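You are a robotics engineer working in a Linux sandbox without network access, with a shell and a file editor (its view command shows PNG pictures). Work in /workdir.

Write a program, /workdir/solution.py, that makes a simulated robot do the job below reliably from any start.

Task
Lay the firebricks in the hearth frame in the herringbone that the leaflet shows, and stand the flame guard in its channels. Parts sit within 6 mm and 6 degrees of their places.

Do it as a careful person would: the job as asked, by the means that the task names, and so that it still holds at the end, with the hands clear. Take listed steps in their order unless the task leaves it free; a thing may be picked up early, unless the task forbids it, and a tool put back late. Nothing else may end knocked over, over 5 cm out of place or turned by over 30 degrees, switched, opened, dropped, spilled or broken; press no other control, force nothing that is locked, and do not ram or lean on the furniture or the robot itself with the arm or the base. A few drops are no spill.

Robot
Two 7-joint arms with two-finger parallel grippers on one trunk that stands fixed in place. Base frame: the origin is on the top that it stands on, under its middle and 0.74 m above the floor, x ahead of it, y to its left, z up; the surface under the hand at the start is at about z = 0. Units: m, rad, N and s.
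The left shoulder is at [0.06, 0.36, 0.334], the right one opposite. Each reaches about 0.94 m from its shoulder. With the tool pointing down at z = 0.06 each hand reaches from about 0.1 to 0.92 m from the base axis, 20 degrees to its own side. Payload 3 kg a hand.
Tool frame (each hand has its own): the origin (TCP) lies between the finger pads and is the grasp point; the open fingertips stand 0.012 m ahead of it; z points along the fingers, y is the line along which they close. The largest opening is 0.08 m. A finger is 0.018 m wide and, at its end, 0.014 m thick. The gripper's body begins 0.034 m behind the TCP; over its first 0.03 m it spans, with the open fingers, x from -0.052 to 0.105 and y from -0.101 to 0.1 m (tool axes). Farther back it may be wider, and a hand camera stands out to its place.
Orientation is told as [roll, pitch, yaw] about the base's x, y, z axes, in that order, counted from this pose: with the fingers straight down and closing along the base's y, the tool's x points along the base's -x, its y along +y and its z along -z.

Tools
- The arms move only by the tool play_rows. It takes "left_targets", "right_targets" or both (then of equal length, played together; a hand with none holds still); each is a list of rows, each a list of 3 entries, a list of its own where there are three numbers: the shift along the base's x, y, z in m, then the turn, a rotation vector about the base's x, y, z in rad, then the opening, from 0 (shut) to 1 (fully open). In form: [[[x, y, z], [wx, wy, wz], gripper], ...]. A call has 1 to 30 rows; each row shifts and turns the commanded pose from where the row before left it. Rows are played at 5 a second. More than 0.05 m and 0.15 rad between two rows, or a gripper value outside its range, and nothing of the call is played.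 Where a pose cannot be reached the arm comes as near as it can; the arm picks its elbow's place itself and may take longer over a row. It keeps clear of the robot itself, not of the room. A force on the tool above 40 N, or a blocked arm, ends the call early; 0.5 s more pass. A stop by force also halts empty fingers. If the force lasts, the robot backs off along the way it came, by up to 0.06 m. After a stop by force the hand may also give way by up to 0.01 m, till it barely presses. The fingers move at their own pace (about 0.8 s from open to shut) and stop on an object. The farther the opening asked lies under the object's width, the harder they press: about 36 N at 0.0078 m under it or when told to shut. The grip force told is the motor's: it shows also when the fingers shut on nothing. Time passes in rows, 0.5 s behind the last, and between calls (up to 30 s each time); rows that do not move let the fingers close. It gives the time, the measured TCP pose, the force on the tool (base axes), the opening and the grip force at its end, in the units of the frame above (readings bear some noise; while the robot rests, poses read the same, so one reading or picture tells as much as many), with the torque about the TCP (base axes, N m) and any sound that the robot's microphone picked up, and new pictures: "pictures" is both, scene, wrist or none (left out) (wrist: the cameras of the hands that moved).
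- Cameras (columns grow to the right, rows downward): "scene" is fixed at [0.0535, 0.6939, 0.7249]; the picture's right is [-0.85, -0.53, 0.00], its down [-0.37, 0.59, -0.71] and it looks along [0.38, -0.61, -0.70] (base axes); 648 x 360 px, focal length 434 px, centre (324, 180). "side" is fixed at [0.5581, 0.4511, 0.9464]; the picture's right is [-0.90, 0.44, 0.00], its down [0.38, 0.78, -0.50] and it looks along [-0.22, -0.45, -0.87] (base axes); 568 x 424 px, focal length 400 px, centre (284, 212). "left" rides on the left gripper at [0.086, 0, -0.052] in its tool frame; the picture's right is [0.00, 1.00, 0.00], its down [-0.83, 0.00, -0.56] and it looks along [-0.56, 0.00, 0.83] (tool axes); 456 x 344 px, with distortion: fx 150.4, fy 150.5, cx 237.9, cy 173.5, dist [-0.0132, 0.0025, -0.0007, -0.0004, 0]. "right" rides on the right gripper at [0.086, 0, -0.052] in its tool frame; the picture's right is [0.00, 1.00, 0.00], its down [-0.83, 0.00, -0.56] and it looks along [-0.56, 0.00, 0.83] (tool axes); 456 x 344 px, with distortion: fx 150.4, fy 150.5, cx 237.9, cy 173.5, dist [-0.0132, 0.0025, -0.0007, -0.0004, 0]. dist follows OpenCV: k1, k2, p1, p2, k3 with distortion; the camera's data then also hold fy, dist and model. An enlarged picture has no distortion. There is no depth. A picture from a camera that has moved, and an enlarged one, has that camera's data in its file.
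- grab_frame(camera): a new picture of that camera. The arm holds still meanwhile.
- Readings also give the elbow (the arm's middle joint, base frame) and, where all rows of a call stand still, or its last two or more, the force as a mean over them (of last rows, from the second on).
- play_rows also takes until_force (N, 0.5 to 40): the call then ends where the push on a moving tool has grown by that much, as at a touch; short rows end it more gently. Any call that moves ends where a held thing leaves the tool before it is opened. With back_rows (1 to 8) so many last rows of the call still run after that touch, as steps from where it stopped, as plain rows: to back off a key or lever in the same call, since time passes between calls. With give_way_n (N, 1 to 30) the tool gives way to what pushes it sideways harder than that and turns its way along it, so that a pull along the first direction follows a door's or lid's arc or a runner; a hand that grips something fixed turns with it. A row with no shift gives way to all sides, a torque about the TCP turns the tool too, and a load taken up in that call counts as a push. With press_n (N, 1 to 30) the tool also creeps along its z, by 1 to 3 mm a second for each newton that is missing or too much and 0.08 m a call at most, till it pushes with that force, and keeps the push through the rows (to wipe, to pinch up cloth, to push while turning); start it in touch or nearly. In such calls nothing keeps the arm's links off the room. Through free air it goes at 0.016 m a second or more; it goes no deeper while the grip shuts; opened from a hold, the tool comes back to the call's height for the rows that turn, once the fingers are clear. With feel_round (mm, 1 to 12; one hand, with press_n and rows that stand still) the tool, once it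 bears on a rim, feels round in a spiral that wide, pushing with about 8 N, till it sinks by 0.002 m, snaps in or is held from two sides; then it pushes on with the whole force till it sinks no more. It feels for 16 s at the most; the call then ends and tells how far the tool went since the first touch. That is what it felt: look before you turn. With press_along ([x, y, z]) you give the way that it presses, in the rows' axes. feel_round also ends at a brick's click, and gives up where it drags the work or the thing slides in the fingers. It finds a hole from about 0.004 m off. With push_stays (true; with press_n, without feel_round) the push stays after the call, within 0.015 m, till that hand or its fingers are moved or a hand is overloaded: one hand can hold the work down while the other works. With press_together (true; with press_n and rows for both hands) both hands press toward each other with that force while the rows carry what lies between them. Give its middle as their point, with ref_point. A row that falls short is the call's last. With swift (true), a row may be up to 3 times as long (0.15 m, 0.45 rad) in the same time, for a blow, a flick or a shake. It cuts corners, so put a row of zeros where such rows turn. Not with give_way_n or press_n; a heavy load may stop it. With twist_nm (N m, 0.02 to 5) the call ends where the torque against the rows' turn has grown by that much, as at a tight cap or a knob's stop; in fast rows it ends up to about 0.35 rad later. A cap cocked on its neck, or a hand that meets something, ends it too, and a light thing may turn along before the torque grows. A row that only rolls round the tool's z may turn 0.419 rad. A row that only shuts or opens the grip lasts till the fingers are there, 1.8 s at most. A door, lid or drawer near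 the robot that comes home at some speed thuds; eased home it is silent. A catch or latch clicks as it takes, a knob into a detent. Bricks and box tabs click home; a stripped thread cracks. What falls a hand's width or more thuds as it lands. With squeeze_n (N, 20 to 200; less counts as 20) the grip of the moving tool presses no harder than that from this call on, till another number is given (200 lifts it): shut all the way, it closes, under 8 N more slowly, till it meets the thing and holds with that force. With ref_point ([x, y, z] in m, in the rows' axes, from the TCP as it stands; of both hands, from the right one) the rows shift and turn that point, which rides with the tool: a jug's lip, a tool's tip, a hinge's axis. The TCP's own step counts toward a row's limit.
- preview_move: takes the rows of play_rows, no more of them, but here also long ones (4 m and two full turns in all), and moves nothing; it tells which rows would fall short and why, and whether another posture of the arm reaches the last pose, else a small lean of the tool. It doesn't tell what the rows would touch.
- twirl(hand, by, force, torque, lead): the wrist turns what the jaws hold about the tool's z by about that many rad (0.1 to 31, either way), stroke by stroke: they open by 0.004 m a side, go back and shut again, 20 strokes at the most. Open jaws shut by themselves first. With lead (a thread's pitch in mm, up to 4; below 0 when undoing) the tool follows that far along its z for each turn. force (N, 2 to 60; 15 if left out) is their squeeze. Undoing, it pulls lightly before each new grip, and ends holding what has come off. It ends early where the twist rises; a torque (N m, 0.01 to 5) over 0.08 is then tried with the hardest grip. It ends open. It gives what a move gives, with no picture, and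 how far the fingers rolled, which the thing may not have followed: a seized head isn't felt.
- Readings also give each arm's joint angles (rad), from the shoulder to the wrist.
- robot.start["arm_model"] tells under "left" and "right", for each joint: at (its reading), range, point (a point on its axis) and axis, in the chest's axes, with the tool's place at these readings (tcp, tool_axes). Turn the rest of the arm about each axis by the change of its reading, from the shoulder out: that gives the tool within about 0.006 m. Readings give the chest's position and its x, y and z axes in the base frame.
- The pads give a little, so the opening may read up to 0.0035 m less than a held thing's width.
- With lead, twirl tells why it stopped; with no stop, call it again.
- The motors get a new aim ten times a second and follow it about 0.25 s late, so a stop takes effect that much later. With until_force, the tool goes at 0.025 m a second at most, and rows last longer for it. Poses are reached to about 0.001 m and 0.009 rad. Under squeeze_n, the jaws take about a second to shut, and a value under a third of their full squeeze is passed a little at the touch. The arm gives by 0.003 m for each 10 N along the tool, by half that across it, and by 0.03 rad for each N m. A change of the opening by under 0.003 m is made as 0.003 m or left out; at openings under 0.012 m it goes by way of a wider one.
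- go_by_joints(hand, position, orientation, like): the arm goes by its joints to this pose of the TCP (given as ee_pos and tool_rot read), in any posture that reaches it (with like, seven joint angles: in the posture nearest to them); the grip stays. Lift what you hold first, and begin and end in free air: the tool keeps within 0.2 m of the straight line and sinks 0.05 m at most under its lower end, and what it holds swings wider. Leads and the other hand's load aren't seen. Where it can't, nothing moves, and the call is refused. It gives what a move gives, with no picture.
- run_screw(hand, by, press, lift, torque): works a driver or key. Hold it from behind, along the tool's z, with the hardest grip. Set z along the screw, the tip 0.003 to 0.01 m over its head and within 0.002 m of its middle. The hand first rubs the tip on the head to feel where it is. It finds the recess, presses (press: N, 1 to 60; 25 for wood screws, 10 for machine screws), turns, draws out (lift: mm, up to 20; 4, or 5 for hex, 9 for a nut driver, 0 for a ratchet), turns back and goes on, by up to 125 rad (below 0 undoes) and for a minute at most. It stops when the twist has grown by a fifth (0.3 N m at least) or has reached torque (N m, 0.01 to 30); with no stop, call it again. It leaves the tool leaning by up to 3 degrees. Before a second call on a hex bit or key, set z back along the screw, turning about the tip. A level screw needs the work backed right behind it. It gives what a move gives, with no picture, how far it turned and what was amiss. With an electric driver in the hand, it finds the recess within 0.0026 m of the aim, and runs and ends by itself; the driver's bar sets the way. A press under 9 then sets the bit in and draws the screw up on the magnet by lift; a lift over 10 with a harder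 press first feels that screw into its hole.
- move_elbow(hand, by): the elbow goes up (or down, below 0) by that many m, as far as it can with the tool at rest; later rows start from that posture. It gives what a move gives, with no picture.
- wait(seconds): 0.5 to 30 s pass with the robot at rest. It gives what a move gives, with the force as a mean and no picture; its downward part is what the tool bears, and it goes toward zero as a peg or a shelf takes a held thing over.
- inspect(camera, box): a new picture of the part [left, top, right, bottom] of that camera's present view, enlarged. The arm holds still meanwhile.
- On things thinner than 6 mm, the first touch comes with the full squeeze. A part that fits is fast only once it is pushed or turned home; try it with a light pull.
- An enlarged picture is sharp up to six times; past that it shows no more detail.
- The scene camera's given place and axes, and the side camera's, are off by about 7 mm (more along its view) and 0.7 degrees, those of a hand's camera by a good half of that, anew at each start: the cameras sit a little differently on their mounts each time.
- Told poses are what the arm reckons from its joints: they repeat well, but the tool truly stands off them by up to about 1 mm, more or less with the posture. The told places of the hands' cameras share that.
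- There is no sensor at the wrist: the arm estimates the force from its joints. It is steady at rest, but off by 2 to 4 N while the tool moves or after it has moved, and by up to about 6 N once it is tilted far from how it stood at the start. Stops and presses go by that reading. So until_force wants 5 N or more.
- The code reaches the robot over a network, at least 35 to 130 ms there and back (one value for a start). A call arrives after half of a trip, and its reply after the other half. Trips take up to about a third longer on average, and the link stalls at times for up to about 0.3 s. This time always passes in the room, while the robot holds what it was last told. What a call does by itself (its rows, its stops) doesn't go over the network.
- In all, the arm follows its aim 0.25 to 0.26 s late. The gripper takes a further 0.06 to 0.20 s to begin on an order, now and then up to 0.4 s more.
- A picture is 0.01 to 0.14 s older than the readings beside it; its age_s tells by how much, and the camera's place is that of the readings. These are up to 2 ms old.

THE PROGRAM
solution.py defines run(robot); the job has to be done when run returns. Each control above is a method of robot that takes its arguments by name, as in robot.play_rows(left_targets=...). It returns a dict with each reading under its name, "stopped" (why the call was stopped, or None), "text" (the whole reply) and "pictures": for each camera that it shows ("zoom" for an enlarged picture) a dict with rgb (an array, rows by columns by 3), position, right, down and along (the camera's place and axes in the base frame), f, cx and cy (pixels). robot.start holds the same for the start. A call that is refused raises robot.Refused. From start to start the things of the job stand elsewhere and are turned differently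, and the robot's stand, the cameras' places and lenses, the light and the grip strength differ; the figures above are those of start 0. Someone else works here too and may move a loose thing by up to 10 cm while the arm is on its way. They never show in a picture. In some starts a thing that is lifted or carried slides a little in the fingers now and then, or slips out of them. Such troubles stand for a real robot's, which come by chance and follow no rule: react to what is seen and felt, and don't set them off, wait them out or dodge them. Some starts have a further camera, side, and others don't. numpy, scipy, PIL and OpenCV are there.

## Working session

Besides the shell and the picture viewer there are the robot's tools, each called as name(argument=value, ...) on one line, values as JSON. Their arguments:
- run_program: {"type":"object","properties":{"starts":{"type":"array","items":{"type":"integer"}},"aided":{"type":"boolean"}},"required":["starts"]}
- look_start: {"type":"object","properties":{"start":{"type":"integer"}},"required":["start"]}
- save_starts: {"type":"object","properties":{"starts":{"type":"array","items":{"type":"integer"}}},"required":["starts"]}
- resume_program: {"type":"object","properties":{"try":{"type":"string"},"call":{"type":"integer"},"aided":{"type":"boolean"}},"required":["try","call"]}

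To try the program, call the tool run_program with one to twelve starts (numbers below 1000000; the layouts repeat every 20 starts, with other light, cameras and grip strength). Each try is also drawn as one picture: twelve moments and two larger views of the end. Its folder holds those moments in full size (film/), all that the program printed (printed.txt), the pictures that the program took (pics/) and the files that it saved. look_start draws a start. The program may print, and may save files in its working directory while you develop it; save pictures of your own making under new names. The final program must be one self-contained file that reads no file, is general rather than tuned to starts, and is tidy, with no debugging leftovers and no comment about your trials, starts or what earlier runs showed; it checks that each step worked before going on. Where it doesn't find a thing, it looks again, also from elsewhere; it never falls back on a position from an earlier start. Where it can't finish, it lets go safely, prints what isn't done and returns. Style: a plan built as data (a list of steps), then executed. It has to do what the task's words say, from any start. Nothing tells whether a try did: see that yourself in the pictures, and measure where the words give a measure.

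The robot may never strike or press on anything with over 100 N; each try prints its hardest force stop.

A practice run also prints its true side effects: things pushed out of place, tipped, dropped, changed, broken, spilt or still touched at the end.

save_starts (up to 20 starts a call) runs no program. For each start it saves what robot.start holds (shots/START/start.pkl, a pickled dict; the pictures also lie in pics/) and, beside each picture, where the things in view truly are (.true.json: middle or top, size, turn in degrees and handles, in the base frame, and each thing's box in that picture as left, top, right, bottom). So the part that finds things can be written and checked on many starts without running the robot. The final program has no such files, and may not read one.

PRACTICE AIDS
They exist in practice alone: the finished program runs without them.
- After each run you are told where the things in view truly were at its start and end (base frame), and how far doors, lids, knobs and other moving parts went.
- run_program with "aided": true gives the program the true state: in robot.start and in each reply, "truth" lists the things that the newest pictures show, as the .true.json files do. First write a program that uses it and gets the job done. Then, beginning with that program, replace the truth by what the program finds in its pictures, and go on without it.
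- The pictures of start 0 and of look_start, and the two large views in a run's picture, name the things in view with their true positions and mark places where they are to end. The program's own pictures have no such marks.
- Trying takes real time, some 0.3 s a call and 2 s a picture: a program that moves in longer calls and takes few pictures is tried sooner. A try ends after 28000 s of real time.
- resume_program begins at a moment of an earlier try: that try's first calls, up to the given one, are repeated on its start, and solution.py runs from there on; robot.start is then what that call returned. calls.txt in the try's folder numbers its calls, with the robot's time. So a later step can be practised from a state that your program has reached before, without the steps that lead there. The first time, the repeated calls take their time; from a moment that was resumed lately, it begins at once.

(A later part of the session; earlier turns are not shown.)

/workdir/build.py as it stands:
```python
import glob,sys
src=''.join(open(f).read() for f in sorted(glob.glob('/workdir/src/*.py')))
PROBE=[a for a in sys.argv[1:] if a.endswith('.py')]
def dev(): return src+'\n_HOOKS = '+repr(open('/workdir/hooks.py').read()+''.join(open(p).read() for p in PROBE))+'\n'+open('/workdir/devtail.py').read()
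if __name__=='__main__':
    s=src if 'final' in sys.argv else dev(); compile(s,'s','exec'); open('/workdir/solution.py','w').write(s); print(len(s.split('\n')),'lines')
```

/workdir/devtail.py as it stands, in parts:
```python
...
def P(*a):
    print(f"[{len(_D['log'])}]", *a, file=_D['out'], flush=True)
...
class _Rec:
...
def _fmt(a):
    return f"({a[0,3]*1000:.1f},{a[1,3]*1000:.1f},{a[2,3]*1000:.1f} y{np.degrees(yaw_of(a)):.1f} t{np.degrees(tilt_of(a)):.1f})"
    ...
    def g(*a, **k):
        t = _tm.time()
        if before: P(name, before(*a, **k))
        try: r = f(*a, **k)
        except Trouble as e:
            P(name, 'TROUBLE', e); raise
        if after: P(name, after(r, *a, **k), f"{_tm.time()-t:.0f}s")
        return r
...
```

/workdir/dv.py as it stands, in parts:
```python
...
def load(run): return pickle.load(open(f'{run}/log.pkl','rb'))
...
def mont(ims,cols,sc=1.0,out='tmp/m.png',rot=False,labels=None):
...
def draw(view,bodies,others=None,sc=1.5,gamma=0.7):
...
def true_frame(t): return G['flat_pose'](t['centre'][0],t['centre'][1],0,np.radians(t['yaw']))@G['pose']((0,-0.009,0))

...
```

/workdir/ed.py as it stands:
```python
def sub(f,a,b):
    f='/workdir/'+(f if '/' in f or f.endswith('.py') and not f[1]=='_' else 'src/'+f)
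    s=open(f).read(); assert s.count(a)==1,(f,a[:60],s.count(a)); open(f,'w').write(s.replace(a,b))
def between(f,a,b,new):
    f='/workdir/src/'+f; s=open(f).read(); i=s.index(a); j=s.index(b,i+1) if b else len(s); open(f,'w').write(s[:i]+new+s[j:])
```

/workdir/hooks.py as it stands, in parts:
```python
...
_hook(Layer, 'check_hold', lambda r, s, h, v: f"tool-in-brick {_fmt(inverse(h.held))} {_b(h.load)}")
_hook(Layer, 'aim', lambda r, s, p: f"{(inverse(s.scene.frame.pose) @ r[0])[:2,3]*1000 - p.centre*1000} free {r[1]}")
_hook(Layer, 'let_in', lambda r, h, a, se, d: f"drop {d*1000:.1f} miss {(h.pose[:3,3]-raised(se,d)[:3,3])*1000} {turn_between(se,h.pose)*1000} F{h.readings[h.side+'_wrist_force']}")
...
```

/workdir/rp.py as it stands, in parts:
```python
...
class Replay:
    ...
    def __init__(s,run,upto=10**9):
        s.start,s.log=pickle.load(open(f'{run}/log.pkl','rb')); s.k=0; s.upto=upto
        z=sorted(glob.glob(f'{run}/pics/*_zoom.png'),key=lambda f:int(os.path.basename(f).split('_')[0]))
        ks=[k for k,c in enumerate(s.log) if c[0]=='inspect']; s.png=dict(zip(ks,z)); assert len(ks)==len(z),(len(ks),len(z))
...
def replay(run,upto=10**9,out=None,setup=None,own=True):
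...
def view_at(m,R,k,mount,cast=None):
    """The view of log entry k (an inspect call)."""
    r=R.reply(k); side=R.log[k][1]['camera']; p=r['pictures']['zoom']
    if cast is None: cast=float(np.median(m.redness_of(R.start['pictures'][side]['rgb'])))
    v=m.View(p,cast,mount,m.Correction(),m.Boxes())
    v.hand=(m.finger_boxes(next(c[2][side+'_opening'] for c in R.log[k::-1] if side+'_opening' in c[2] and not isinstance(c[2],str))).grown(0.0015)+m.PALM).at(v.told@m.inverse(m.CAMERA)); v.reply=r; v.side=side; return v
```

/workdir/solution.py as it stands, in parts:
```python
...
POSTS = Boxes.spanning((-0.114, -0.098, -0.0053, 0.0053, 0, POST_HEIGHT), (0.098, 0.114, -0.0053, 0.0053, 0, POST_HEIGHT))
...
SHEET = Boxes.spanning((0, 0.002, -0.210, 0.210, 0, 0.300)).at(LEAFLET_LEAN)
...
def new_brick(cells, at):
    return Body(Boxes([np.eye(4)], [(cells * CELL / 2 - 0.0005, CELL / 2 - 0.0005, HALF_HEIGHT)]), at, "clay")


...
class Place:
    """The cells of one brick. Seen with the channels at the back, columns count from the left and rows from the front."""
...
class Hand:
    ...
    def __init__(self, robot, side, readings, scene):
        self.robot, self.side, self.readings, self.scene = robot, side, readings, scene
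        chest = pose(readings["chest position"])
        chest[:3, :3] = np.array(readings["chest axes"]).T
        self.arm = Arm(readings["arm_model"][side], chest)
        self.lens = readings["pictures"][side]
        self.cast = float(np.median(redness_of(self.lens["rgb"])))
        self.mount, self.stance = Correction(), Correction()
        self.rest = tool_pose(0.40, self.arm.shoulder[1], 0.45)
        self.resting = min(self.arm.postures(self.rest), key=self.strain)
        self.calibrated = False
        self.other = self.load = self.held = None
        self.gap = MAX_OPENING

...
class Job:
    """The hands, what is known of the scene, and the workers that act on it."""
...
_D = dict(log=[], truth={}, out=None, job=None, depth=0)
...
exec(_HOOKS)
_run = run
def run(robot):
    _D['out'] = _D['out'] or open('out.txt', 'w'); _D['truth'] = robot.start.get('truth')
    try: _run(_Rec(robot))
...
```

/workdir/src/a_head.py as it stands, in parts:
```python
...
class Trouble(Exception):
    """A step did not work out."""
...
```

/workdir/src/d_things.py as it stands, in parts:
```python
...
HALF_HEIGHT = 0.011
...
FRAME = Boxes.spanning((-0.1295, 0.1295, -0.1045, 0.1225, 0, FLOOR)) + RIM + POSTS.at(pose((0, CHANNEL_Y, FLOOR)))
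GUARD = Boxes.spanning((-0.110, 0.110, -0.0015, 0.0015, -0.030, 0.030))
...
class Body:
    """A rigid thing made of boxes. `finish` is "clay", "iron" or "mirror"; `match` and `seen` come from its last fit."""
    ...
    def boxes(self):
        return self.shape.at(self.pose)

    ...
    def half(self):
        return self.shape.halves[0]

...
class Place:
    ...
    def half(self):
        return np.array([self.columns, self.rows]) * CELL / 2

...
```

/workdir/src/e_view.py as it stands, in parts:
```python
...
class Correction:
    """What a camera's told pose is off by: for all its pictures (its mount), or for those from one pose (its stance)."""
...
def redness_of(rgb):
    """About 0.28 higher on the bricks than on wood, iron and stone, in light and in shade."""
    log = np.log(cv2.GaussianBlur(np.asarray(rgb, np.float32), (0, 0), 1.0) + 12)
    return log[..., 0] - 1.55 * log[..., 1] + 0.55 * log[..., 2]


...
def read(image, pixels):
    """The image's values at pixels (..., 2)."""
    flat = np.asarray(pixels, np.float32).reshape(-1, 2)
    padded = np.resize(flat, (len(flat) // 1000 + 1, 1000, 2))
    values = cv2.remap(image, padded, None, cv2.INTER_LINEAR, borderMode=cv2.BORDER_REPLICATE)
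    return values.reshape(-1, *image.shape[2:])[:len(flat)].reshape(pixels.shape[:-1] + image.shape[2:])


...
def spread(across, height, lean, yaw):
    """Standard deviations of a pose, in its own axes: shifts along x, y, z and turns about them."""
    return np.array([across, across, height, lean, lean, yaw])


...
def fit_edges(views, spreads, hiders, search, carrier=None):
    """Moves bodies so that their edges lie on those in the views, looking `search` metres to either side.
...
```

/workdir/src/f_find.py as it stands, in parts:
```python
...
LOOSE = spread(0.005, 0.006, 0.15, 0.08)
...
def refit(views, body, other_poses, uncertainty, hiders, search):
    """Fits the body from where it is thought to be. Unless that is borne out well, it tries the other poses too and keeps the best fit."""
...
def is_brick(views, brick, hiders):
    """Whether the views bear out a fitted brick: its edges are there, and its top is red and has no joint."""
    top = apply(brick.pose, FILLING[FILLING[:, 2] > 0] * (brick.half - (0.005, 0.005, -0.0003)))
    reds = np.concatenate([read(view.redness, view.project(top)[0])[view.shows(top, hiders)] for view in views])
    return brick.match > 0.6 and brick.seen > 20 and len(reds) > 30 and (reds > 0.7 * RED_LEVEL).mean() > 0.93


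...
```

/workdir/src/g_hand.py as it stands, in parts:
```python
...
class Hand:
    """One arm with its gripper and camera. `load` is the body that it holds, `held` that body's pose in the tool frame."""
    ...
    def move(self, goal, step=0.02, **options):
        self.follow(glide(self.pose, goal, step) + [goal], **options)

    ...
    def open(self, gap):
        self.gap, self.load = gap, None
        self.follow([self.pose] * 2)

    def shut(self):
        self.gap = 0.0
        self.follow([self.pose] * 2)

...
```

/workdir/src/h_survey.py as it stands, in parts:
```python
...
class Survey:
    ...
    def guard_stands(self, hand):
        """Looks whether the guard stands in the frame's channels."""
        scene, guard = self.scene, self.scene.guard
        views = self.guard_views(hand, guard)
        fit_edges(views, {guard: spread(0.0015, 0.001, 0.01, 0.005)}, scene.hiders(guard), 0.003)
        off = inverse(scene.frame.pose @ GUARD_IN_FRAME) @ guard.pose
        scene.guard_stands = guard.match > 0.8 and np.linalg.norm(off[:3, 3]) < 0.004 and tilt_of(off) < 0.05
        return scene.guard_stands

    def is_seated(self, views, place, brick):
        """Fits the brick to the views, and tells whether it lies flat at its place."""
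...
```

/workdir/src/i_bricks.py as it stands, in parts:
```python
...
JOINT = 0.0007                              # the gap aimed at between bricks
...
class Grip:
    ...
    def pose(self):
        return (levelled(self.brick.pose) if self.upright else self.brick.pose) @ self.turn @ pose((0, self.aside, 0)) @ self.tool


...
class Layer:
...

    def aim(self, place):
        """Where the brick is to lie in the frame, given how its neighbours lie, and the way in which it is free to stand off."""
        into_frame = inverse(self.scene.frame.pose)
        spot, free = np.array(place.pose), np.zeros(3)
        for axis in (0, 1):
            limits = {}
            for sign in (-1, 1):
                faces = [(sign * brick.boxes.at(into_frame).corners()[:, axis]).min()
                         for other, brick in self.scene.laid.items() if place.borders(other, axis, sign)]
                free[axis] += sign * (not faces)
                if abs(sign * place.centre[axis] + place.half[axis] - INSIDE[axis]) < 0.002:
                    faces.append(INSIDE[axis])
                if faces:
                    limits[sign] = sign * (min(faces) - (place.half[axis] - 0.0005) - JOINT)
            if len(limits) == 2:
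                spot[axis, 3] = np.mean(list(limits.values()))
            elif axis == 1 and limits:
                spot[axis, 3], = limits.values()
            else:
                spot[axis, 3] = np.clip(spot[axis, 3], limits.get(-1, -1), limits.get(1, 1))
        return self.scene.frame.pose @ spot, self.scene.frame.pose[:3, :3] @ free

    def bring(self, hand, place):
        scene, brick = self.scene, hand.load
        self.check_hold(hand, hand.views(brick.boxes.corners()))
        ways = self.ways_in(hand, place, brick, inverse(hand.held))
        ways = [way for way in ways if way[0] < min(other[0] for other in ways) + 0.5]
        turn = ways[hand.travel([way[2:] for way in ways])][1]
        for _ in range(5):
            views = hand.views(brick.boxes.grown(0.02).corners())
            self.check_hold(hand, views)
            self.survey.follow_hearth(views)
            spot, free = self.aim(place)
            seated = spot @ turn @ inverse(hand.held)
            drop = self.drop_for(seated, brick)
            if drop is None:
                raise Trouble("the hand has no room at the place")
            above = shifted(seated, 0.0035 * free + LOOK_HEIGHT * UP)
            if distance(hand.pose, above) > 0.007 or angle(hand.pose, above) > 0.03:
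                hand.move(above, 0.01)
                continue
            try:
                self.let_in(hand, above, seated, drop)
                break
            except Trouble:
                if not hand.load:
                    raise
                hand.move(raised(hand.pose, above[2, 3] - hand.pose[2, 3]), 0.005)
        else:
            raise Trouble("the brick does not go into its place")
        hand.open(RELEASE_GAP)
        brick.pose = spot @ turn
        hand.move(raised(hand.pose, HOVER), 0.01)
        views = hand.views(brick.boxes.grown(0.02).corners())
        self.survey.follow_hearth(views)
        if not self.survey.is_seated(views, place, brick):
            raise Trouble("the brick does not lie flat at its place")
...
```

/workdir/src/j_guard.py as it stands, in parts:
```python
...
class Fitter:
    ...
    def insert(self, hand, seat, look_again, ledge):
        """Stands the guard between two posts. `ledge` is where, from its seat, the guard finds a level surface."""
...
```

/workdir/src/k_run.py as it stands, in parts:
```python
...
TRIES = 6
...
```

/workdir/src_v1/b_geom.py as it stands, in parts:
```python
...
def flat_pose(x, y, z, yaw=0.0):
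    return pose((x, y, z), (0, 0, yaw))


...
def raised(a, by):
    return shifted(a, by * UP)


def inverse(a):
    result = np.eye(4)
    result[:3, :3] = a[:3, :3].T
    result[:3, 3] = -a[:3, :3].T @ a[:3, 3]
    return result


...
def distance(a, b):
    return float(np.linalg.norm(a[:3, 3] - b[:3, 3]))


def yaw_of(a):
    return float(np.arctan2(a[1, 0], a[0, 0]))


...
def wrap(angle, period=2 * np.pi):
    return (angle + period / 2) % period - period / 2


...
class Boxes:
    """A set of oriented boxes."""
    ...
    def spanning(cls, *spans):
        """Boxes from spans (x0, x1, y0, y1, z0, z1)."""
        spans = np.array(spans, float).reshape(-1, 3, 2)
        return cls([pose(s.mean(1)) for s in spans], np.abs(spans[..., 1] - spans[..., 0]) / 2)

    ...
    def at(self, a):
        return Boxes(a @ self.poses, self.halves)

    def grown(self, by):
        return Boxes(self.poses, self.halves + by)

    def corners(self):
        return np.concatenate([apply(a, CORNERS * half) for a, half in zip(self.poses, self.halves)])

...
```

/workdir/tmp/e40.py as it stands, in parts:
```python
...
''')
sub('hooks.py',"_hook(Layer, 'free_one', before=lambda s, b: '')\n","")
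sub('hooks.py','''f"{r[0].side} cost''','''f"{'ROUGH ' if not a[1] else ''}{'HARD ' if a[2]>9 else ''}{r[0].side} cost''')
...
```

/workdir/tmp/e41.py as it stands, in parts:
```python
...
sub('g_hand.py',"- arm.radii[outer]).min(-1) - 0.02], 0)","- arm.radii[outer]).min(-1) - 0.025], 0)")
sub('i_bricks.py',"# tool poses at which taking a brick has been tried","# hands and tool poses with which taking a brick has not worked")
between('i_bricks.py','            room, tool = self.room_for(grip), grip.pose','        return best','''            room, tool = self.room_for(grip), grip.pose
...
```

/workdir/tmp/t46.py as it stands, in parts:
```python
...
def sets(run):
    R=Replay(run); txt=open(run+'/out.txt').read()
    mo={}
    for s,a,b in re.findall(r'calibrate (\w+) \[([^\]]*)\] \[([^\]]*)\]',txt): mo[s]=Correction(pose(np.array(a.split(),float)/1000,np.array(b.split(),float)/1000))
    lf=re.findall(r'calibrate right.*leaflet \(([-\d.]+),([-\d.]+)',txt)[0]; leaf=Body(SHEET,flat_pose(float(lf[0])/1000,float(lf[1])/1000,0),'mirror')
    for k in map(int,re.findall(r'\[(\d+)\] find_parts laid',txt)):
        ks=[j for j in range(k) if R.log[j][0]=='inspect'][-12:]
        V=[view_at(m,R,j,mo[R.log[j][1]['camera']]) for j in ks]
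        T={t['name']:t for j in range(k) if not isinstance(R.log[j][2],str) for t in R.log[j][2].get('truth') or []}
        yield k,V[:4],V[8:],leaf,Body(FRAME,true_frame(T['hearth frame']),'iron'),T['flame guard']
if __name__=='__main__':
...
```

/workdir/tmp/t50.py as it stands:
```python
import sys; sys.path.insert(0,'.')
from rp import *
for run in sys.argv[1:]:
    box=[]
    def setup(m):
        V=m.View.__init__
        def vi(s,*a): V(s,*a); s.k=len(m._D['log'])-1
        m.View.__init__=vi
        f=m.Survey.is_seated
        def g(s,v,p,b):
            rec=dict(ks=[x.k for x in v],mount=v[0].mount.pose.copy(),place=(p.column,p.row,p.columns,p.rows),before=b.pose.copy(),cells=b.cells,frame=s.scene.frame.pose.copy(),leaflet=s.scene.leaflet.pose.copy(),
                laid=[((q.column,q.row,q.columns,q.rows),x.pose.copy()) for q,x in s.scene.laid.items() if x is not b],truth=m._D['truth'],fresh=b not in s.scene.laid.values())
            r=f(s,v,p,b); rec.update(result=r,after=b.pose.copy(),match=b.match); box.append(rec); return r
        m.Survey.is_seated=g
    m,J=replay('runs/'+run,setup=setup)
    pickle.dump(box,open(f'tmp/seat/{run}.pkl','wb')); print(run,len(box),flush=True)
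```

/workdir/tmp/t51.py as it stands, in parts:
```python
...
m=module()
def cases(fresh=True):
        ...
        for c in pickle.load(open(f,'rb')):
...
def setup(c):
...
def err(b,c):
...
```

View /workdir/tmp/m.png

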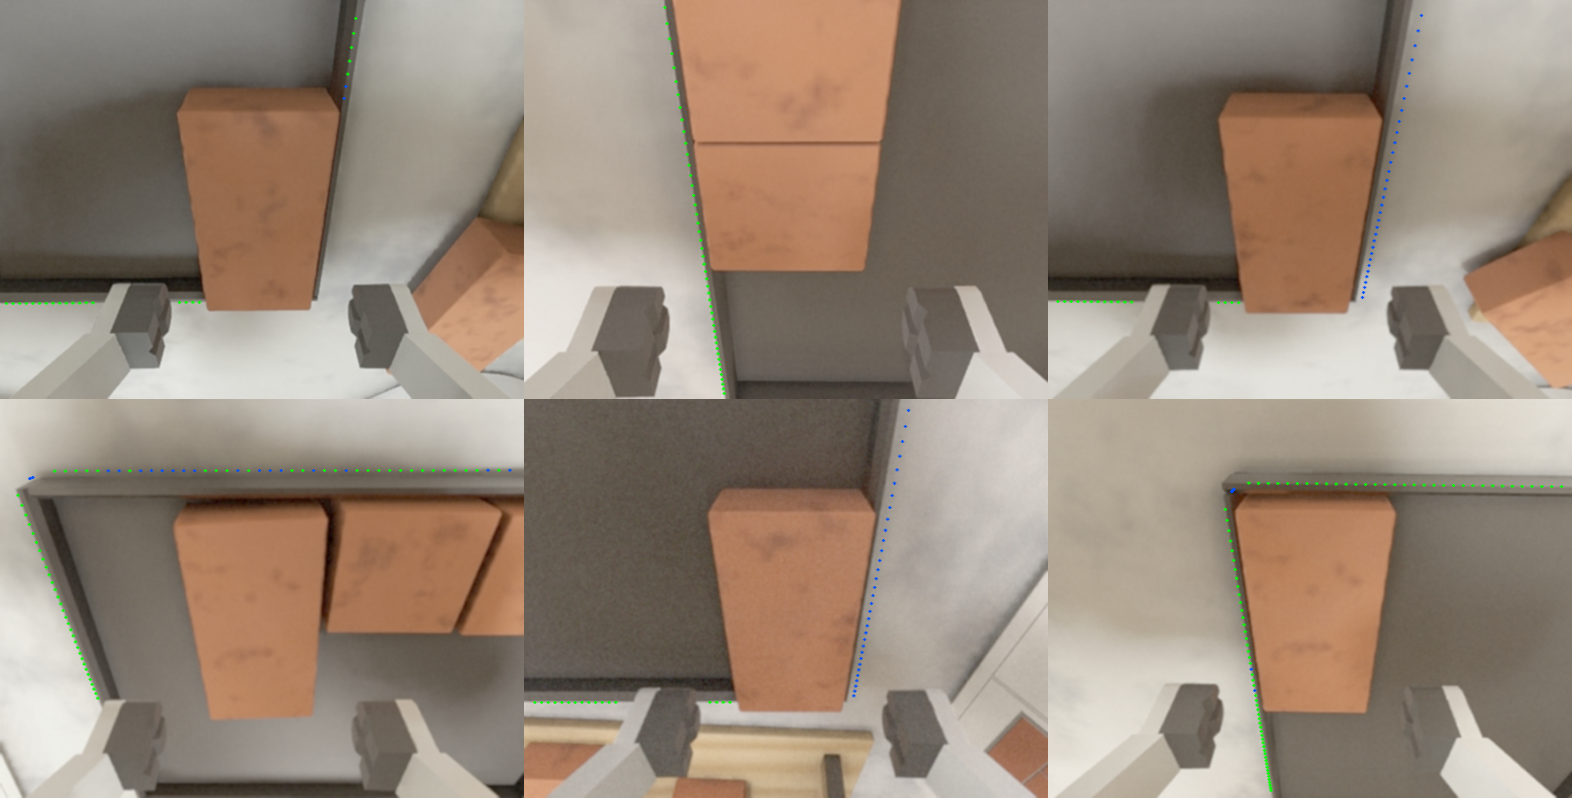

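```bash
cd /workdir && python - <<'E'
from ed import *
sub('i_bricks.py','''    def aim(self, place):
        """Where the brick is to lie in the frame, given how its neighbours lie, and the way in which it is free to stand off."""''',
'''    def aim(self, place, joint):
        """Where the brick is to lie, a joint's width from its neighbours and the rim, and the way in which it is free to stand off."""''')
sub('i_bricks.py',"(place.half[axis] - 0.0005) - JOINT)","(place.half[axis] - 0.0005) - joint)")
sub('i_bricks.py','''        for _ in range(5):
            views = hand.views(brick.boxes.grown(0.02).corners())''','''        joint = JOINT
        for _ in range(7):
            views = hand.views(brick.boxes.grown(0.02).corners())''')
sub('i_bricks.py',"spot, free = self.aim(place)","spot, free = self.aim(place, joint)")
sub('i_bricks.py','''                    raise
                hand.move(raised(hand.pose, above''','''                    raise
                joint = min(joint + 0.001, 0.003)
                hand.move(raised(hand.pose, above''')
sub('hooks.py',"lambda r, s, p: f\"{(inverse(s.scene.frame.pose) @ r[0])","lambda r, s, p, j: f\"{(inverse(s.scene.frame.pose) @ r[0])")
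E
cat > tmp/t63.py <<'E'
import sys; sys.path.insert(0,'.'); sys.path.insert(0,'tmp')
from t46 import *
pics=[]
for run in ('019_start38','019_start36'):
    run='runs/'+run; R=Replay(run); txt=open(run+'/out.txt').read()
    mo={s:Correction(pose(np.array(a.split(),float)/1000,np.array(b.split(),float)/1000)) for s,a,b in re.findall(r'calibrate (\w+) \[([^\]]*)\] \[([^\]]*)\]',txt)}
    k=int(re.findall(r'\[(\d+)\] guard_stands',txt)[0]); V=[view_at(m,R,j,mo[R.log[j][1]['camera']]) for j in range(k-3,k)]
    T={t['name']:t for t in R.log[k-3][2]['truth']}; g=T['flame guard']; f=Body(FRAME,true_frame(T['hearth frame']),'iron')
    G=Body(GUARD,flat_pose(*g['centre'],np.radians(g['yaw'])),'mirror')
    hid=f.boxes+Boxes.spanning((-0.125,0.125,-0.1,0.1,0,0.026)).at(f.pose)
    fit_edges(V,{G:spread(0.0015, 0.001, 0.01, 0.005)},hid,0.003); print(G.match,G.seen)
    pics+=[draw(v,[G],hid,sc=1.1) for v in V]
mont(pics,3)
E
python tmp/t63.py; grep -h guard_stands runs/01[89]*/out.txt | sed -E 's/.* (m[0-9.]+\/[0-9]+).*/\1/' | tr '\n' ' '
```

```text
0.8663967611336032 247
0.996551724137931 290
m1.00/266 m1.00/252 m0.99/195 m0.97/266 m0.97/199 m1.00/264 m0.98/319 m0.93/264 m1.00/258 m0.89/217 m0.96/266 m0.96/199 m0.99/200 m1.00/263 m0.99/198 m1.00/260 m0.78/274 m0.99/263 
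```

View /workdir/tmp/m.png

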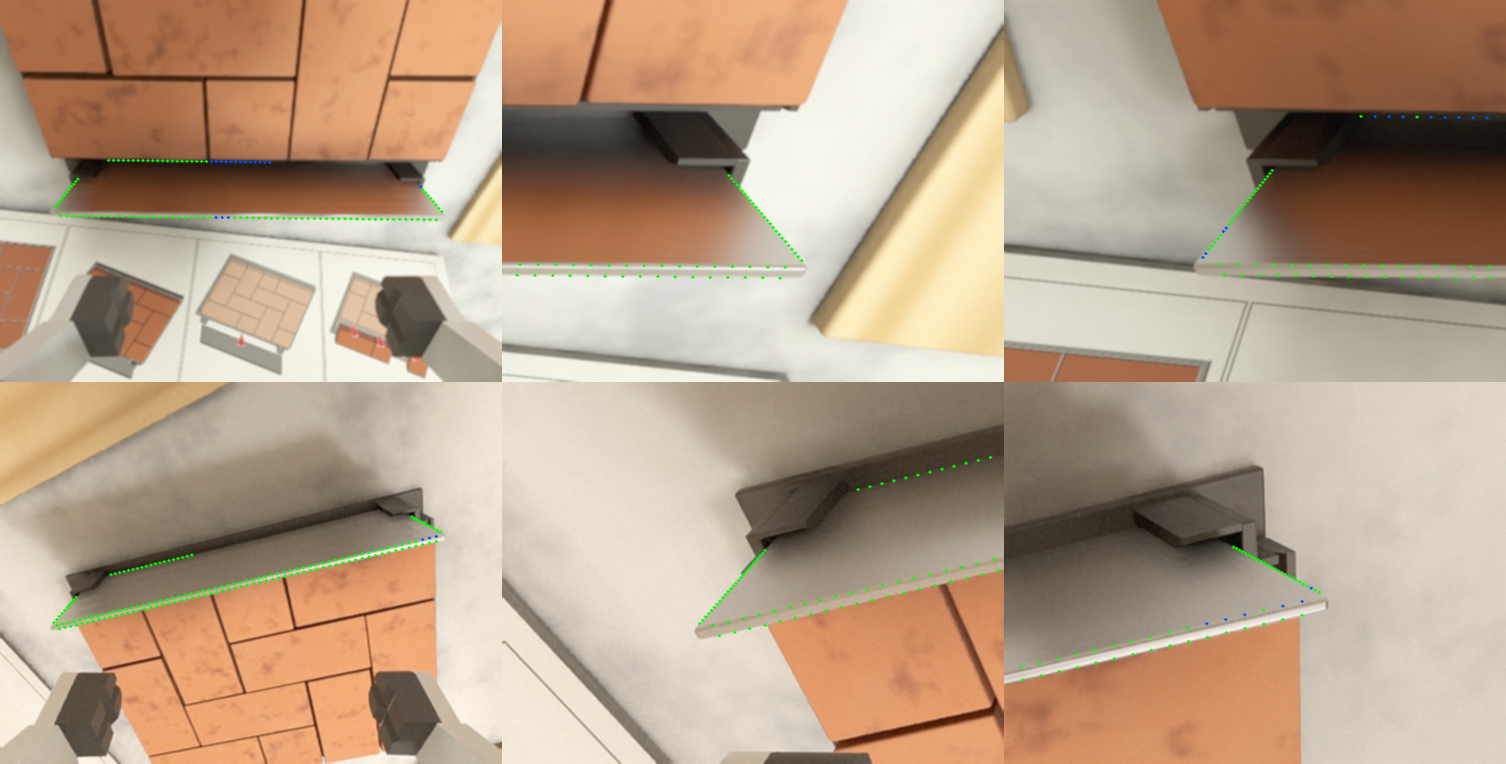

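```bash
cd /workdir && sed -i 's/guard.match > 0.8 and/guard.match > 0.65 and/' src/h_survey.py && cat > mkres.py <<'E'
"""python mkres.py RUN CALL [probe.py ...] : dev build that takes up the state the run had at that log index."""
import sys,os,pickle,base64,numpy as np
sys.path.insert(0,'/workdir')
import build
def state(run,call):
    f=f'tmp/state_{run}_{call}.pkl'
    if not os.path.exists(f):
        import rp,contextlib,io
        with contextlib.redirect_stdout(io.StringIO()): m,J=rp.replay('runs/'+run,call)
        sc=J.scene; s0=pickle.load(open(f'runs/{run}/log.pkl','rb'))[0]; L=lambda b:b and b.pose.tolist()
        S=dict(wall=float(sc.wall),bodies={n:L(getattr(sc,n)) for n in('leaflet','frame','holders','guard')},loose=[(b.cells,L(b)) for b in sc.loose],
          laid=[((p.column,p.row,p.columns,p.rows),L(b)) for p,b in sc.laid.items()],places=[(p.column,p.row,p.columns,p.rows) for p in J.survey.places],
          mounts=[h.mount.pose.tolist() for h in J.hands],casts=[h.cast for h in J.hands],
          start={k:s0[k] for k in('arm_model','chest position','chest axes')},lens={h.side:({k:float(h.lens[k]) for k in('f','cx','cy')},h.lens['rgb'].shape) for h in J.hands})
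        pickle.dump(S,open(f,'wb'))
    return pickle.load(open(f,'rb'))
RESTORE='''
def _restore(S):
    init=Job.__init__
    def new(s,robot):
        class R:
            def __getattr__(_,n): return getattr(robot,n)
        r=R(); r.start=dict(robot.wait(seconds=0.5)); r.start.update(S['start']); r.start['pictures']={k:dict(l,rgb=np.zeros(shape,np.uint8)) for k,(l,shape) in S['lens'].items()}
        init(s,r); sc=s.scene; sc.wall=S['wall']; A=np.array
        for n,shape,fin in(('leaflet',SHEET,'mirror'),('frame',FRAME,'iron'),('holders',POSTS,'iron'),('guard',GUARD,'mirror')):
            if S['bodies'][n]: setattr(sc,n,Body(shape,A(S['bodies'][n]),fin))
        sc.loose=[new_brick(c,A(p)) for c,p in S['loose']]; sc.laid={Place(*q):new_brick(Place(*q).cells,A(p)) for q,p in S['laid']}
        v=s.survey; v.places=[Place(*q) for q in S['places']]; v.wall_known=v.frame_known=v.parts_known=True; v.rounds=1
        for h,mo,c in zip(s.hands,S['mounts'],S['casts']): h.mount.pose=A(mo); h.cast=c; h.calibrated=True; h.gap=h.opening
        _D['job']=s
    Job.__init__=new
'''
if __name__=='__main__':
    S=state(sys.argv[1],int(sys.argv[2]))
    code=build.dev().replace('\n_run = run\n','\n'+RESTORE+f'from numpy import array\n_restore({S!r})\n_run = run\n')
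    compile(code,'s','exec'); open('solution.py','w').write(code); print('ok')
E
for r in 019_start36 019_start29 019_start38 019_start21; do grep -B3 -m1 "measure_guard" runs/$r/out.txt | cut -c1-60 | grep "is_seated"; done; sed -n '1,3p;470,474p' runs/019_start36/calls.txt | cut -c1-150
```

```text
[462] is_seated True off(0.3,0.5,-0.0 y-90.1 t0.0) 1(444.8,-
[531] is_seated True off(-0.5,-0.7,-0.1 y90.0 t0.0) 1(270.6,
[484] is_seated True off(-0.6,-0.8,-0.0 y89.9 t0.0) 1(435.9,
[550] is_seated True off(-1.0,-0.4,0.0 y-89.7 t0.0) 1(317.7,
1 2.0 s go_by_joints
2 2.1 s preview_move
3 4.3 s play_rows
470 578.8 s play_rows
471 579.7 s play_rows
472 580.7 s play_rows
473 583.5 s play_rows
474 584.4 s play_rows
```

```bash
cd /workdir && cat > tmp/pdrop.tpl <<'E'

_DROPS=@DROPS@; _T=[0.0]; TRIES=@TRIES@
_follow=Hand.follow
def _f(s,path,**o):
    if not (s.load and s.load is s.scene.guard): _T[0]=_T[0]*any(h.load for h in (s,s.other))
    elif _DROPS:
        for k,(a,b) in enumerate(zip([s.pose]+path,path)):
            _T[0]+=distance(a,b)*1000
            if _T[0]>_DROPS[0]:
                _DROPS.pop(0); _T[0]=0.0; _follow(s,path[:k+1],**o); P('DROP at',_fmt(s.load.pose))
                s.open(s.opening+0.012); s.shut(); raise Trouble('dropped on purpose')
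    _follow(s,path,**o)
Hand.follow=_f
E
cat > drop.sh <<'E'
#!/bin/bash
# drop.sh RUN CALL "[mm,...]" [tries]
sed "s/@DROPS@/$3/; s/@TRIES@/${4:-6}/" tmp/pdrop.tpl > tmp/pdrop.py && python mkres.py $1 $2 tmp/pdrop.py
E
chmod +x drop.sh; export OMP_NUM_THREADS=1 OPENBLAS_NUM_THREADS=1; (./drop.sh 019_start36 462 "[40]" 2 & (sleep 2; ./drop.sh 019_start29 531 "[40]" 2); wait); ./drop.sh 019_start36 462 "[40]" 2
```

```text
ok
ok
ok
```

resume_program(try="019_start36", call=462, aided=true)

```text
start 36: the program ran to its end; ended at 985 s after 286 calls; force stops 0; side effects: none; picture: runs/020_start36/film.png
truly, at the start (base frame, m): hearth frame middle [0.359, -0.039, 0.015], turned 170.0 degrees; long firebrick middle [0.345, -0.494, 0.019], turned -100.0 degrees; square firebrick middle [0.4, -0.379, 0.019], turned 179.0 degrees; long firebrick middle [0.335, -0.3, 0.019], turned -90.0 degrees; square firebrick middle [0.419, -0.284, 0.019], turned -178.0 degrees; long firebrick middle [0.251, -0.459, 0.019], turned 107.0 degrees; long firebrick middle [0.222, -0.293, 0.019], turned -109.0 degrees; long firebrick middle [0.322, 0.212, 0.019], turned -93.0 degrees; long firebrick middle [0.471, 0.369, 0.019], turned -151.0 degrees; long firebrick middle [0.207, 0.19, 0.019], turned -104.0 degrees; square firebrick middle [0.408, 0.223, 0.019], turned -93.0 degrees; square firebrick middle [0.486, 0.268, 0.019], turned 27.0 degrees; long firebrick middle [0.21, 0.31, 0.019], turned -126.0 degrees; flame guard middle [0.5, -0.365, 0.038], turned -90.0 degrees; firebrick hearth leaflet middle [0.639, -0.064, 0.133], turned -90.0 degrees; parts board middle [0.365, -0.366, 0.017], turned -90.0 degrees
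truly, at the end (base frame, m): hearth frame middle [0.359, -0.039, 0.015], turned 170.0 degrees; long firebrick middle [0.459, -0.048, 0.015], turned -100.0 degrees; square firebrick middle [0.445, -0.122, 0.015], turned 80.0 degrees; long firebrick middle [0.321, 0.03, 0.015], turned 80.0 degrees; square firebrick middle [0.346, -0.102, 0.015], turned -100.0 degrees; long firebrick middle [0.272, -0.089, 0.015], turned 169.0 degrees; long firebrick middle [0.4, -0.087, 0.015], turned -100.0 degrees; long firebrick middle [0.262, -0.011, 0.015], turned -100.0 degrees; long firebrick middle [0.448, 0.03, 0.015], turned 170.0 degrees; long firebrick middle [0.39, -0.01, 0.015], turned 170.0 degrees; square firebrick middle [0.375, 0.044, 0.015], turned -10.0 degrees; square firebrick middle [0.275, 0.062, 0.015], turned 80.0 degrees; long firebrick middle [0.33, -0.049, 0.015], turned -10.0 degrees; flame guard middle [0.341, -0.142, 0.034], turned -10.0 degrees; parts board middle [0.365, -0.366, 0.017], turned -90.0 degrees
stand the guard: dropped on purpose
lay brick 1: no brick of that kind can be found and taken
lay brick 3: no brick of that kind can be found and taken
Not done: find the parts, make room for the hand, lay brick 3, lay brick 4, lay brick 5, lay brick 6, check the hearth
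```

```bash
cd /workdir && grep -v "^      \|swing\|is_seated True" runs/020_start36/out.txt | cut -c1-190 | head -50; ls runs/020_start36/pics | head -3
```

```text
[6] measure_guard (500.8,-364.2,37.7 y90.0 t0.2) m0.94/342 err[ 0.8  0.8 -0.3] 0.0/0.2 holders 0.96 3s
[17] DROP at (500.0,-363.7,79.4 y89.9 t0.3)
[19] take TROUBLE dropped on purpose
[24] find_frame (360.9,-29.2,1.0 y169.3 t0.0) m0.99/83 err[0.2 1.  1. ] -0.7/0.0 8s
[40] follow_hearth (361.0,-29.0,0.4 y169.2 t0.1) m0.99/236 err[0.3 1.2 0.4] -0.8/0.1 1s
[40] is_seated False off(0.3,-1.8,4.5 y0.1 t7.0) 2(319.4,29.6,19.9 y-100.6 t7.0) m0.92/155 err[-0.6 -0.4  4.9] -0.6/7.0 0s
[40] is_seated False off(-0.7,0.6,2.7 y-0.4 t4.1) 1(277.3,62.7,18.1 y168.9 t4.1) m0.85/167 err[2.3 0.7 3.1] -1.1/4.1 0s
[40] is_seated False off(-1.2,-0.5,2.0 y0.3 t7.4) 2(262.4,-9.0,17.5 y-100.4 t7.4) m0.87/187 err[0.4 2.  2.5] -0.4/7.4 0s
[40] is_seated False off(-0.7,1.2,5.9 y0.3 t5.4) 2(390.7,-10.4,21.2 y169.5 t5.4) m0.99/174 err[ 0.7 -0.4  6.2] -0.5/5.4 0s
[49] find_parts laid 9 loose 2 wall -0.653 guard (499.8,-365.8,37.8 y90.2 t0.4) m0.97/229 err[ 0.8  0.2 -0.2] 0.2/0.4
[66] follow_hearth (360.9,-29.1,0.2 y169.2 t0.1) m0.99/301 err[0.3 1.1 0.2] -0.8/0.1 1s
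[66] is_seated False off(0.1,-0.3,0.8 y0.1 t0.3) 2(448.7,30.9,15.8 y169.3 t0.4) m0.92/169 err[0.7 0.9 0.8] -0.7/0.4 1s
[75] is_seated False off(-0.2,0.1,3.7 y-0.0 t7.5) 1(276.9,63.2,18.8 y169.2 t7.5) m0.46/188 err[1.9 1.2 3.8] -0.8/7.5 1s
[75] find_parts laid 8 loose 1 wall -0.653 guard (499.8,-366.1,37.6 y90.1 t0.0) m0.94/254 err[ 0.8 -0.1 -0.4] 0.1/0.0
[75] lay ==== the long brick at column 1, row 1
[75] choose None 0s
[75] choose None 0s
[75] choose None 0s
[75] choose None 0s
[75] choose None 0s
[75] lay TROUBLE no brick of that kind can be found and taken
[80] find_frame (361.2,-29.6,0.4 y169.2 t0.1) m0.97/165 err[0.5 0.6 0.4] -0.8/0.1 11s
[96] follow_hearth (360.7,-29.0,0.1 y169.2 t0.0) m0.85/445 err[0.  1.2 0.1] -0.8/0.0 1s
[96] is_seated False off(0.1,-1.9,4.7 y0.7 t5.0) 2(273.3,-86.8,19.9 y169.9 t5.0) m0.91/226 err[1.3 2.2 4.9] 0.9/5.0 1s
[105] find_parts laid 8 loose 1 wall -0.653 guard (500.1,-366.5,37.6 y90.4 t0.7) m1.00/262 err[ 1.1 -0.5 -0.4] 0.4/0.7
[122] follow_hearth (360.8,-28.9,0.2 y169.2 t0.1) m0.98/451 err[0.2 1.3 0.2] -0.8/0.1 0s
[122] is_seated False off(-0.5,0.5,5.0 y0.8 t7.2) 2(390.5,-9.6,20.2 y170.0 t7.3) m0.98/177 err[0.5 0.4 5.2] -0.0/7.3 1s
[131] find_parts laid 10 loose 2 wall -0.653 guard (499.9,-365.6,37.8 y90.2 t0.1) m0.97/229 err[ 0.9  0.4 -0.2] 0.2/0.1
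[131] lay ==== the long brick at column 4, row 1
[131] choose None 0s
[131] choose None 0s
[131] choose None 0s
[131] choose None 0s
[131] choose None 0s
[131] lay TROUBLE no brick of that kind can be found and taken
[136] find_frame (360.9,-29.1,0.7 y169.2 t0.1) m0.99/84 err[0.2 1.  0.7] -0.8/0.1 13s
[152] follow_hearth (360.9,-29.2,0.0 y169.2 t0.1) m1.00/227 err[0.2 1.  0. ] -0.8/0.1 1s
[161] find_parts laid 12 loose 0 wall -0.653 guard (499.9,-366.1,37.7 y90.2 t0.2) m0.93/254 err[ 0.9 -0.1 -0.3] 0.2/0.2
 32s
[167] measure_guard (499.8,-365.0,37.6 y89.9 t0.3) m0.95/274 err[ 0.8  1.  -0.4] -0.1/0.3 holders 0.96 8s
[178] take right 0.0029 (500.1,-365.0,87.2 y-90.2 t0.1) m0.95/274 err[ 0.1  1.  -0.8] -0.2/0.1 q[ 0.   0.1 -0.   2.6  0.   0.4  1.6] 21s
[182] follow_hearth (361.2,-29.2,0.7 y169.2 t0.1) m1.00/106 err[0.5 0.9 0.7] -0.8/0.1 0s
[187] STOP play_rows stopped in row 14 (right hand): the force on the tool changed by as much as was asked; the commanded pose now lies on the row's line, as far along as the tool got
[187] touch True short [-0.4  0.5 13.1] F[1.8, -1.3, -2.3] (346.8,-102.3,55.9 y-10.6 t0.1) m0.95/274 err[-1.2  0.7 -0.1] 0.4/0.1 3s
[188] square (0.0,0.0,18.1 y180.0 t0.0) (347.1,-103.4,84.9 y-11.1 t0.0) m0.95/274 err[-0.9  0.6  0.9] -0.1/0.0 10s
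[194] STOP play_rows stopped in row 14 (right hand): the force on the tool changed by as much as was asked; the commanded pose now lies on the row's line, as far along as the tool got
[194] touch True short [-5.2  0.6  0.3] F[-0.4, 0.4, -0.4] (341.0,-142.8,58.6 y-10.8 t2.9) m0.95/274 err[-1.   0.2  0.6] 0.2/-0.1 3s
[199] STOP play_rows stopped in row 6 (right hand): the force on the tool changed by as much as was asked; the commanded pose now lies on the row's line, as far along as the tool got
[199] touch True short [ 0.2  0.2 13.7] F[1.0, -1.2, 0.0] (338.9,-141.8,47.5 y-10.8 t0.2) m0.95/274 err[ 0.9 -0.8  0.5] 0.2/-6.8 2s
[199] let_in TROUBLE the guard sticks
505_zoom.json
505_zoom.png
509_zoom.json
```

```bash
cd /workdir && export OMP_NUM_THREADS=1 OPENBLAS_NUM_THREADS=1; (timeout 560 python tmp/t50.py 020_start36 019_start34 > tmp/a.log 2>&1 &  timeout 560 python tmp/t50.py 019_start38 019_start21 > tmp/b.log 2>&1; wait); grep -h "^0" tmp/a.log tmp/b.log; python - <<'E'
from ed import *
between('h_survey.py','    def is_seated(','','''    def is_seated(self, views, place, brick):
        """Fits the brick to the views, and tells whether it lies flat at its place."""
        hiders, seat = self.scene.hiders(brick), self.scene.frame.pose @ place.pose
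        off = inverse(seat) @ brick.pose
        flat = new_brick(brick.cells, seat @ flat_pose(*off[:2, 3], 0, yaw_of(off)))
        refit(views, flat, [seat], spread(0.001, 0.0004, 0.003, 0.02), hiders, 0.002)
        if flat.match < 0.9:
            x, y, _ = 0.15 * brick.half
            leaning = [seat @ pose((0, 0, lift), 0.15 * np.array(axis)) for lift, axis in ((y, (1, 0, 0)), (y, (-1, 0, 0)), (x, (0, 1, 0)), (x, (0, -1, 0)))]
            refit(views, brick, leaning, LOOSE / 3, hiders, 0.003)
            if brick.match > flat.match + 0.2 and brick.boxes.corners()[:, 2].max() > seat[2, 3] + HALF_HEIGHT + 0.005:
                return False
        off = inverse(seat) @ flat.pose
        if not is_brick(views, flat, hiders) or np.hypot(*off[:2, 3]) > 0.005 or abs(wrap(yaw_of(off), place.cells * np.pi / 2)) > 0.08:
            return False
        brick.pose, brick.match, brick.seen = seat @ flat_pose(*off[:2, 3], 0, yaw_of(off)), flat.match, flat.seen
        return True


''')
E
cat > tmp/t55.py <<'E'
import sys; sys.path.insert(0,'.'); sys.path.insert(0,'tmp')
from t51 import *
f=m.refit; box=[]
def g(v,b,*a): f(v,b,*a); box.append((round(b.match,2),round(b.boxes.corners()[:,2].max()*1000-26)))
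m.refit=g
fresh=sys.argv[1]=='1'; E=[]
for n,c in enumerate(cases(fresh)):
    if not fresh and c['run'][5:8]=='018' and n%3: continue
    box.clear(); s,v,p,b=setup(c); r=s.is_seated(v,p,b); e,t=err(b,c); E.append(np.hypot(*e[:2]))
    if box[0][0]<0.8 or not r or t: print(c['run'][5:],c['ks'][0],c['place'],r,'tilt',t,box,e)
print(len(E),np.percentile(E,[50,90,99,100]))
E
(python tmp/t55.py 1 > tmp/a.log & python tmp/t55.py 0 > tmp/b.log; wait); cat tmp/a.log tmp/b.log
```

```text
019_start38 93
019_start21 52
018_start27 218 (4, 1, 1, 2) True tilt 10 [(0.84, 1), (0.93, 8)] [ 0.6 -0.7 -4. ]
96 [1.1 2.  2.7 3.4]
248 [1.  1.8 2.8 3.4]
```

```bash
cd /workdir && export OMP_NUM_THREADS=1 OPENBLAS_NUM_THREADS=1; python tmp/t50.py 020_start36 2>&1 | tail -4; cat > tmp/t64.py <<'E'
import sys; sys.path.insert(0,'.'); sys.path.insert(0,'tmp')
from t51 import *
for c in cases():
    if c['run'].endswith('27') and c['ks'][0]==218:
        s,v,p,b=setup(c); r=s.is_seated(v,p,b)
        print([t for t in c['truth'] if t['tilt']>5 and np.linalg.norm(b.position-t['centre'])<0.02])
        mont([draw(x,[b],s.scene.hiders(b),sc=1.5) for x in v],2)
E
python tmp/t64.py | cut -c1-200
```

```text
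  File "/workdir/rp.py", line 13, in __init__
    ks=[k for k,c in enumerate(s.log) if c[0]=='inspect']; s.png=dict(zip(ks,z)); assert len(ks)==len(z),(len(ks),len(z))
                                                                                         ^^^^^^^^^^^^^^^
AssertionError: (107, 108)
[{'name': 'long firebrick', 'centre': [0.442, -0.035, 0.019], 'size': [0.099, 0.049, 0.022], 'yaw': -82.0, 'tilt': 10, 'foot_top_z': [0.004, 0.034]}]
```

View /workdir/tmp/m.png

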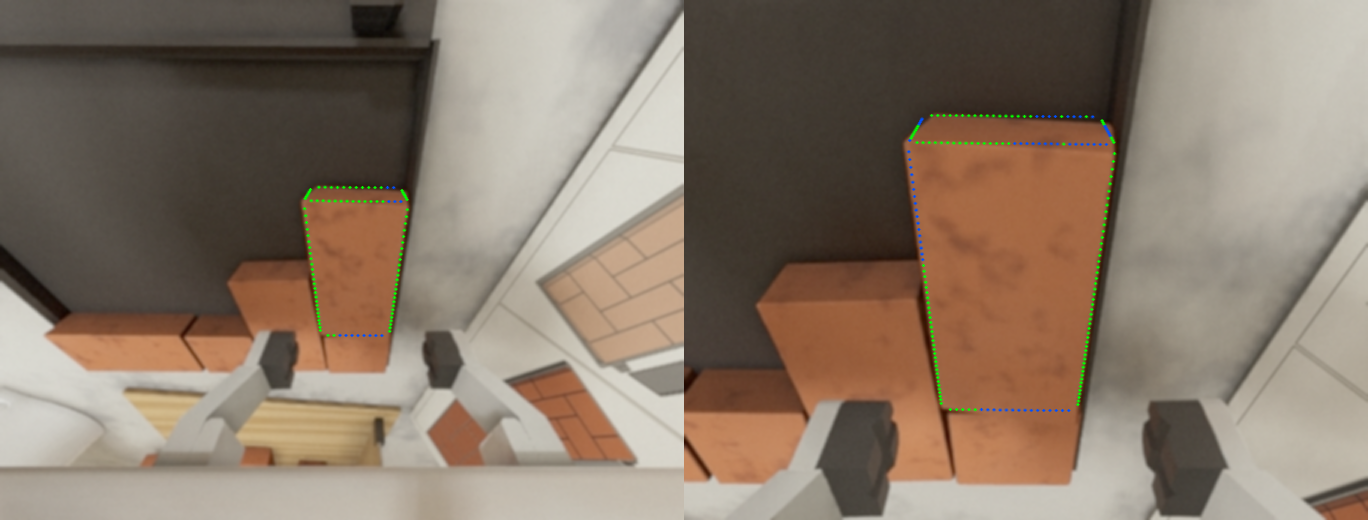

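```bash
cd /workdir && export OMP_NUM_THREADS=1 OPENBLAS_NUM_THREADS=1; sed -i 's/s.png=dict(zip(ks,z)); assert len(ks)==len(z),(len(ks),len(z))/s.png=dict(zip(ks,z[len(z)-len(ks):]))/' rp.py; python - <<'E'
from ed import *
sub('rp.py',"if cast is None: cast=float(np.median(m.redness_of(R.start['pictures'][side]['rgb'])))","if cast is None: cast=float(np.median(m.redness_of(R.first['pictures'][side]['rgb'])))")
sub('rp.py',"s.k=0; s.upto=upto","s.k=0; s.upto=upto; s.first=s.start if 'arm_model' in s.start and 'left' in s.start['pictures'] else pickle.load(open(sorted(glob.glob('runs/*_start'+run.split('start')[1]+'/log.pkl'))[0],'rb'))[0]")
sub('h_survey.py',"if flat.match < 0.9:","if flat.match < 0.95:")
E
(python tmp/t50.py 020_start36 2>&1 | tail -1 & python tmp/t50.py 019_start34 2>&1 | tail -1; wait); sed -i 's/if box\[0\]\[0\]<0.8 or not r or t:/if (len(box)>1 and box[1][1]>3) or box[0][0]<0.7 or not r or t:/' tmp/t55.py; (python tmp/t55.py 1 > tmp/a.log & python tmp/t55.py 0 > tmp/b.log; wait); cat tmp/a.log tmp/b.log
```

```text
019_start34 34
020_start36 87
018_start27 218 (4, 1, 1, 2) True tilt 10 [(0.84, 1), (0.93, 8)] [ 0.6 -0.7 -4. ]
020_start36 34 (1, 1, 2, 1) True tilt 0 [(0.93, 0), (0.99, 10)] [0.5 1.  0.3]
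020_start36 60 (4, 0, 1, 1) False tilt 0 [(0.4, 0), (0.44, 7)] [ 2.2 -0.5  4.3]
020_start36 90 (0, 0, 2, 1) True tilt 0 [(0.95, 0), (0.95, 4)] [0.9 1.2 0.1]
020_start36 116 (4, 1, 1, 2) True tilt 0 [(0.93, 1), (0.96, 6)] [-0.5  2.1  0.4]
020_start36 116 (1, 1, 2, 1) True tilt 0 [(0.92, 0), (0.99, 8)] [0.3 1.2 0.2]
020_start36 244 (4, 0, 1, 1) False tilt 0 [(0.51, 0), (0.58, 9)] [1.4 0.4 4.7]
020_start36 244 (1, 1, 2, 1) True tilt 0 [(0.92, 0), (1.0, 10)] [ 0.5  1.1 -0.1]
020_start36 270 (1, 1, 2, 1) True tilt 0 [(0.92, 0), (1.0, 9)] [ 0.5  1.2 -0. ]
119 [1.1 2.1 2.6 3.4]
020_start36 34 (3, 0, 1, 2) True tilt 0 [(0.89, 0), (0.91, 13)] [0.5 1.1 0.4]
020_start36 34 (4, 0, 1, 1) False tilt 0 [(0.78, 1), (0.85, 6)] [ 2.3 -0.2  4.3]
020_start36 34 (4, 1, 1, 2) False tilt 0 [(0.89, 1), (0.91, 2)] [-0.5  1.8  0.6]
020_start36 34 (1, 1, 2, 1) True tilt 0 [(0.93, 0), (0.99, 9)] [0.5 1.  0.3]
020_start36 60 (0, 0, 2, 1) False tilt 0 [(0.91, 0), (0.92, 2)] [0.4 0.8 1.1]
020_start36 60 (1, 1, 2, 1) True tilt 0 [(0.91, 0), (0.98, 11)] [0.5 1.  0.1]
020_start36 90 (3, 3, 2, 1) True tilt 0 [(0.92, 0), (0.92, 6)] [-0.4  0.8  0.2]
020_start36 116 (1, 1, 2, 1) True tilt 0 [(0.92, 0), (0.99, 8)] [0.3 1.3 0.2]
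020_start36 228 (4, 1, 1, 2) True tilt 0 [(0.91, 0), (0.98, 7)] [-0.3  2.  -0.1]
020_start36 228 (3, 0, 1, 2) True tilt 0 [(0.82, 0), (0.86, 12)] [-0.3  1.5 -0.1]
020_start36 228 (4, 0, 1, 1) False tilt 0 [(0.66, 0), (0.74, 5)] [2.  0.3 3.3]
020_start36 244 (2, 0, 1, 1) True tilt 0 [(0.92, 0), (0.98, 6)] [ 0.3  1.4 -0. ]
020_start36 244 (1, 1, 2, 1) True tilt 0 [(0.92, 0), (1.0, 10)] [ 0.5  1.1 -0.1]
346 [1.  1.8 2.8 3.4]
```

```bash
cd /workdir && cat > tmp/t64.py <<'E'
import sys; sys.path.insert(0,'.'); sys.path.insert(0,'tmp')
from t51 import *
for c in cases(False):
    if c['run'].endswith('020_start36') and c['ks'][0]==34 and c['place'][:2]==(4,0):
        s,v,p,b=setup(c); B=[b]+list(s.scene.laid.values()); print(len(B))
        mont([draw(x,B,s.scene.frame.boxes,sc=1.6,gamma=1) for x in v[1::2]],2)
E
python tmp/t64.py | cut -c1-200
```

```text
11
```

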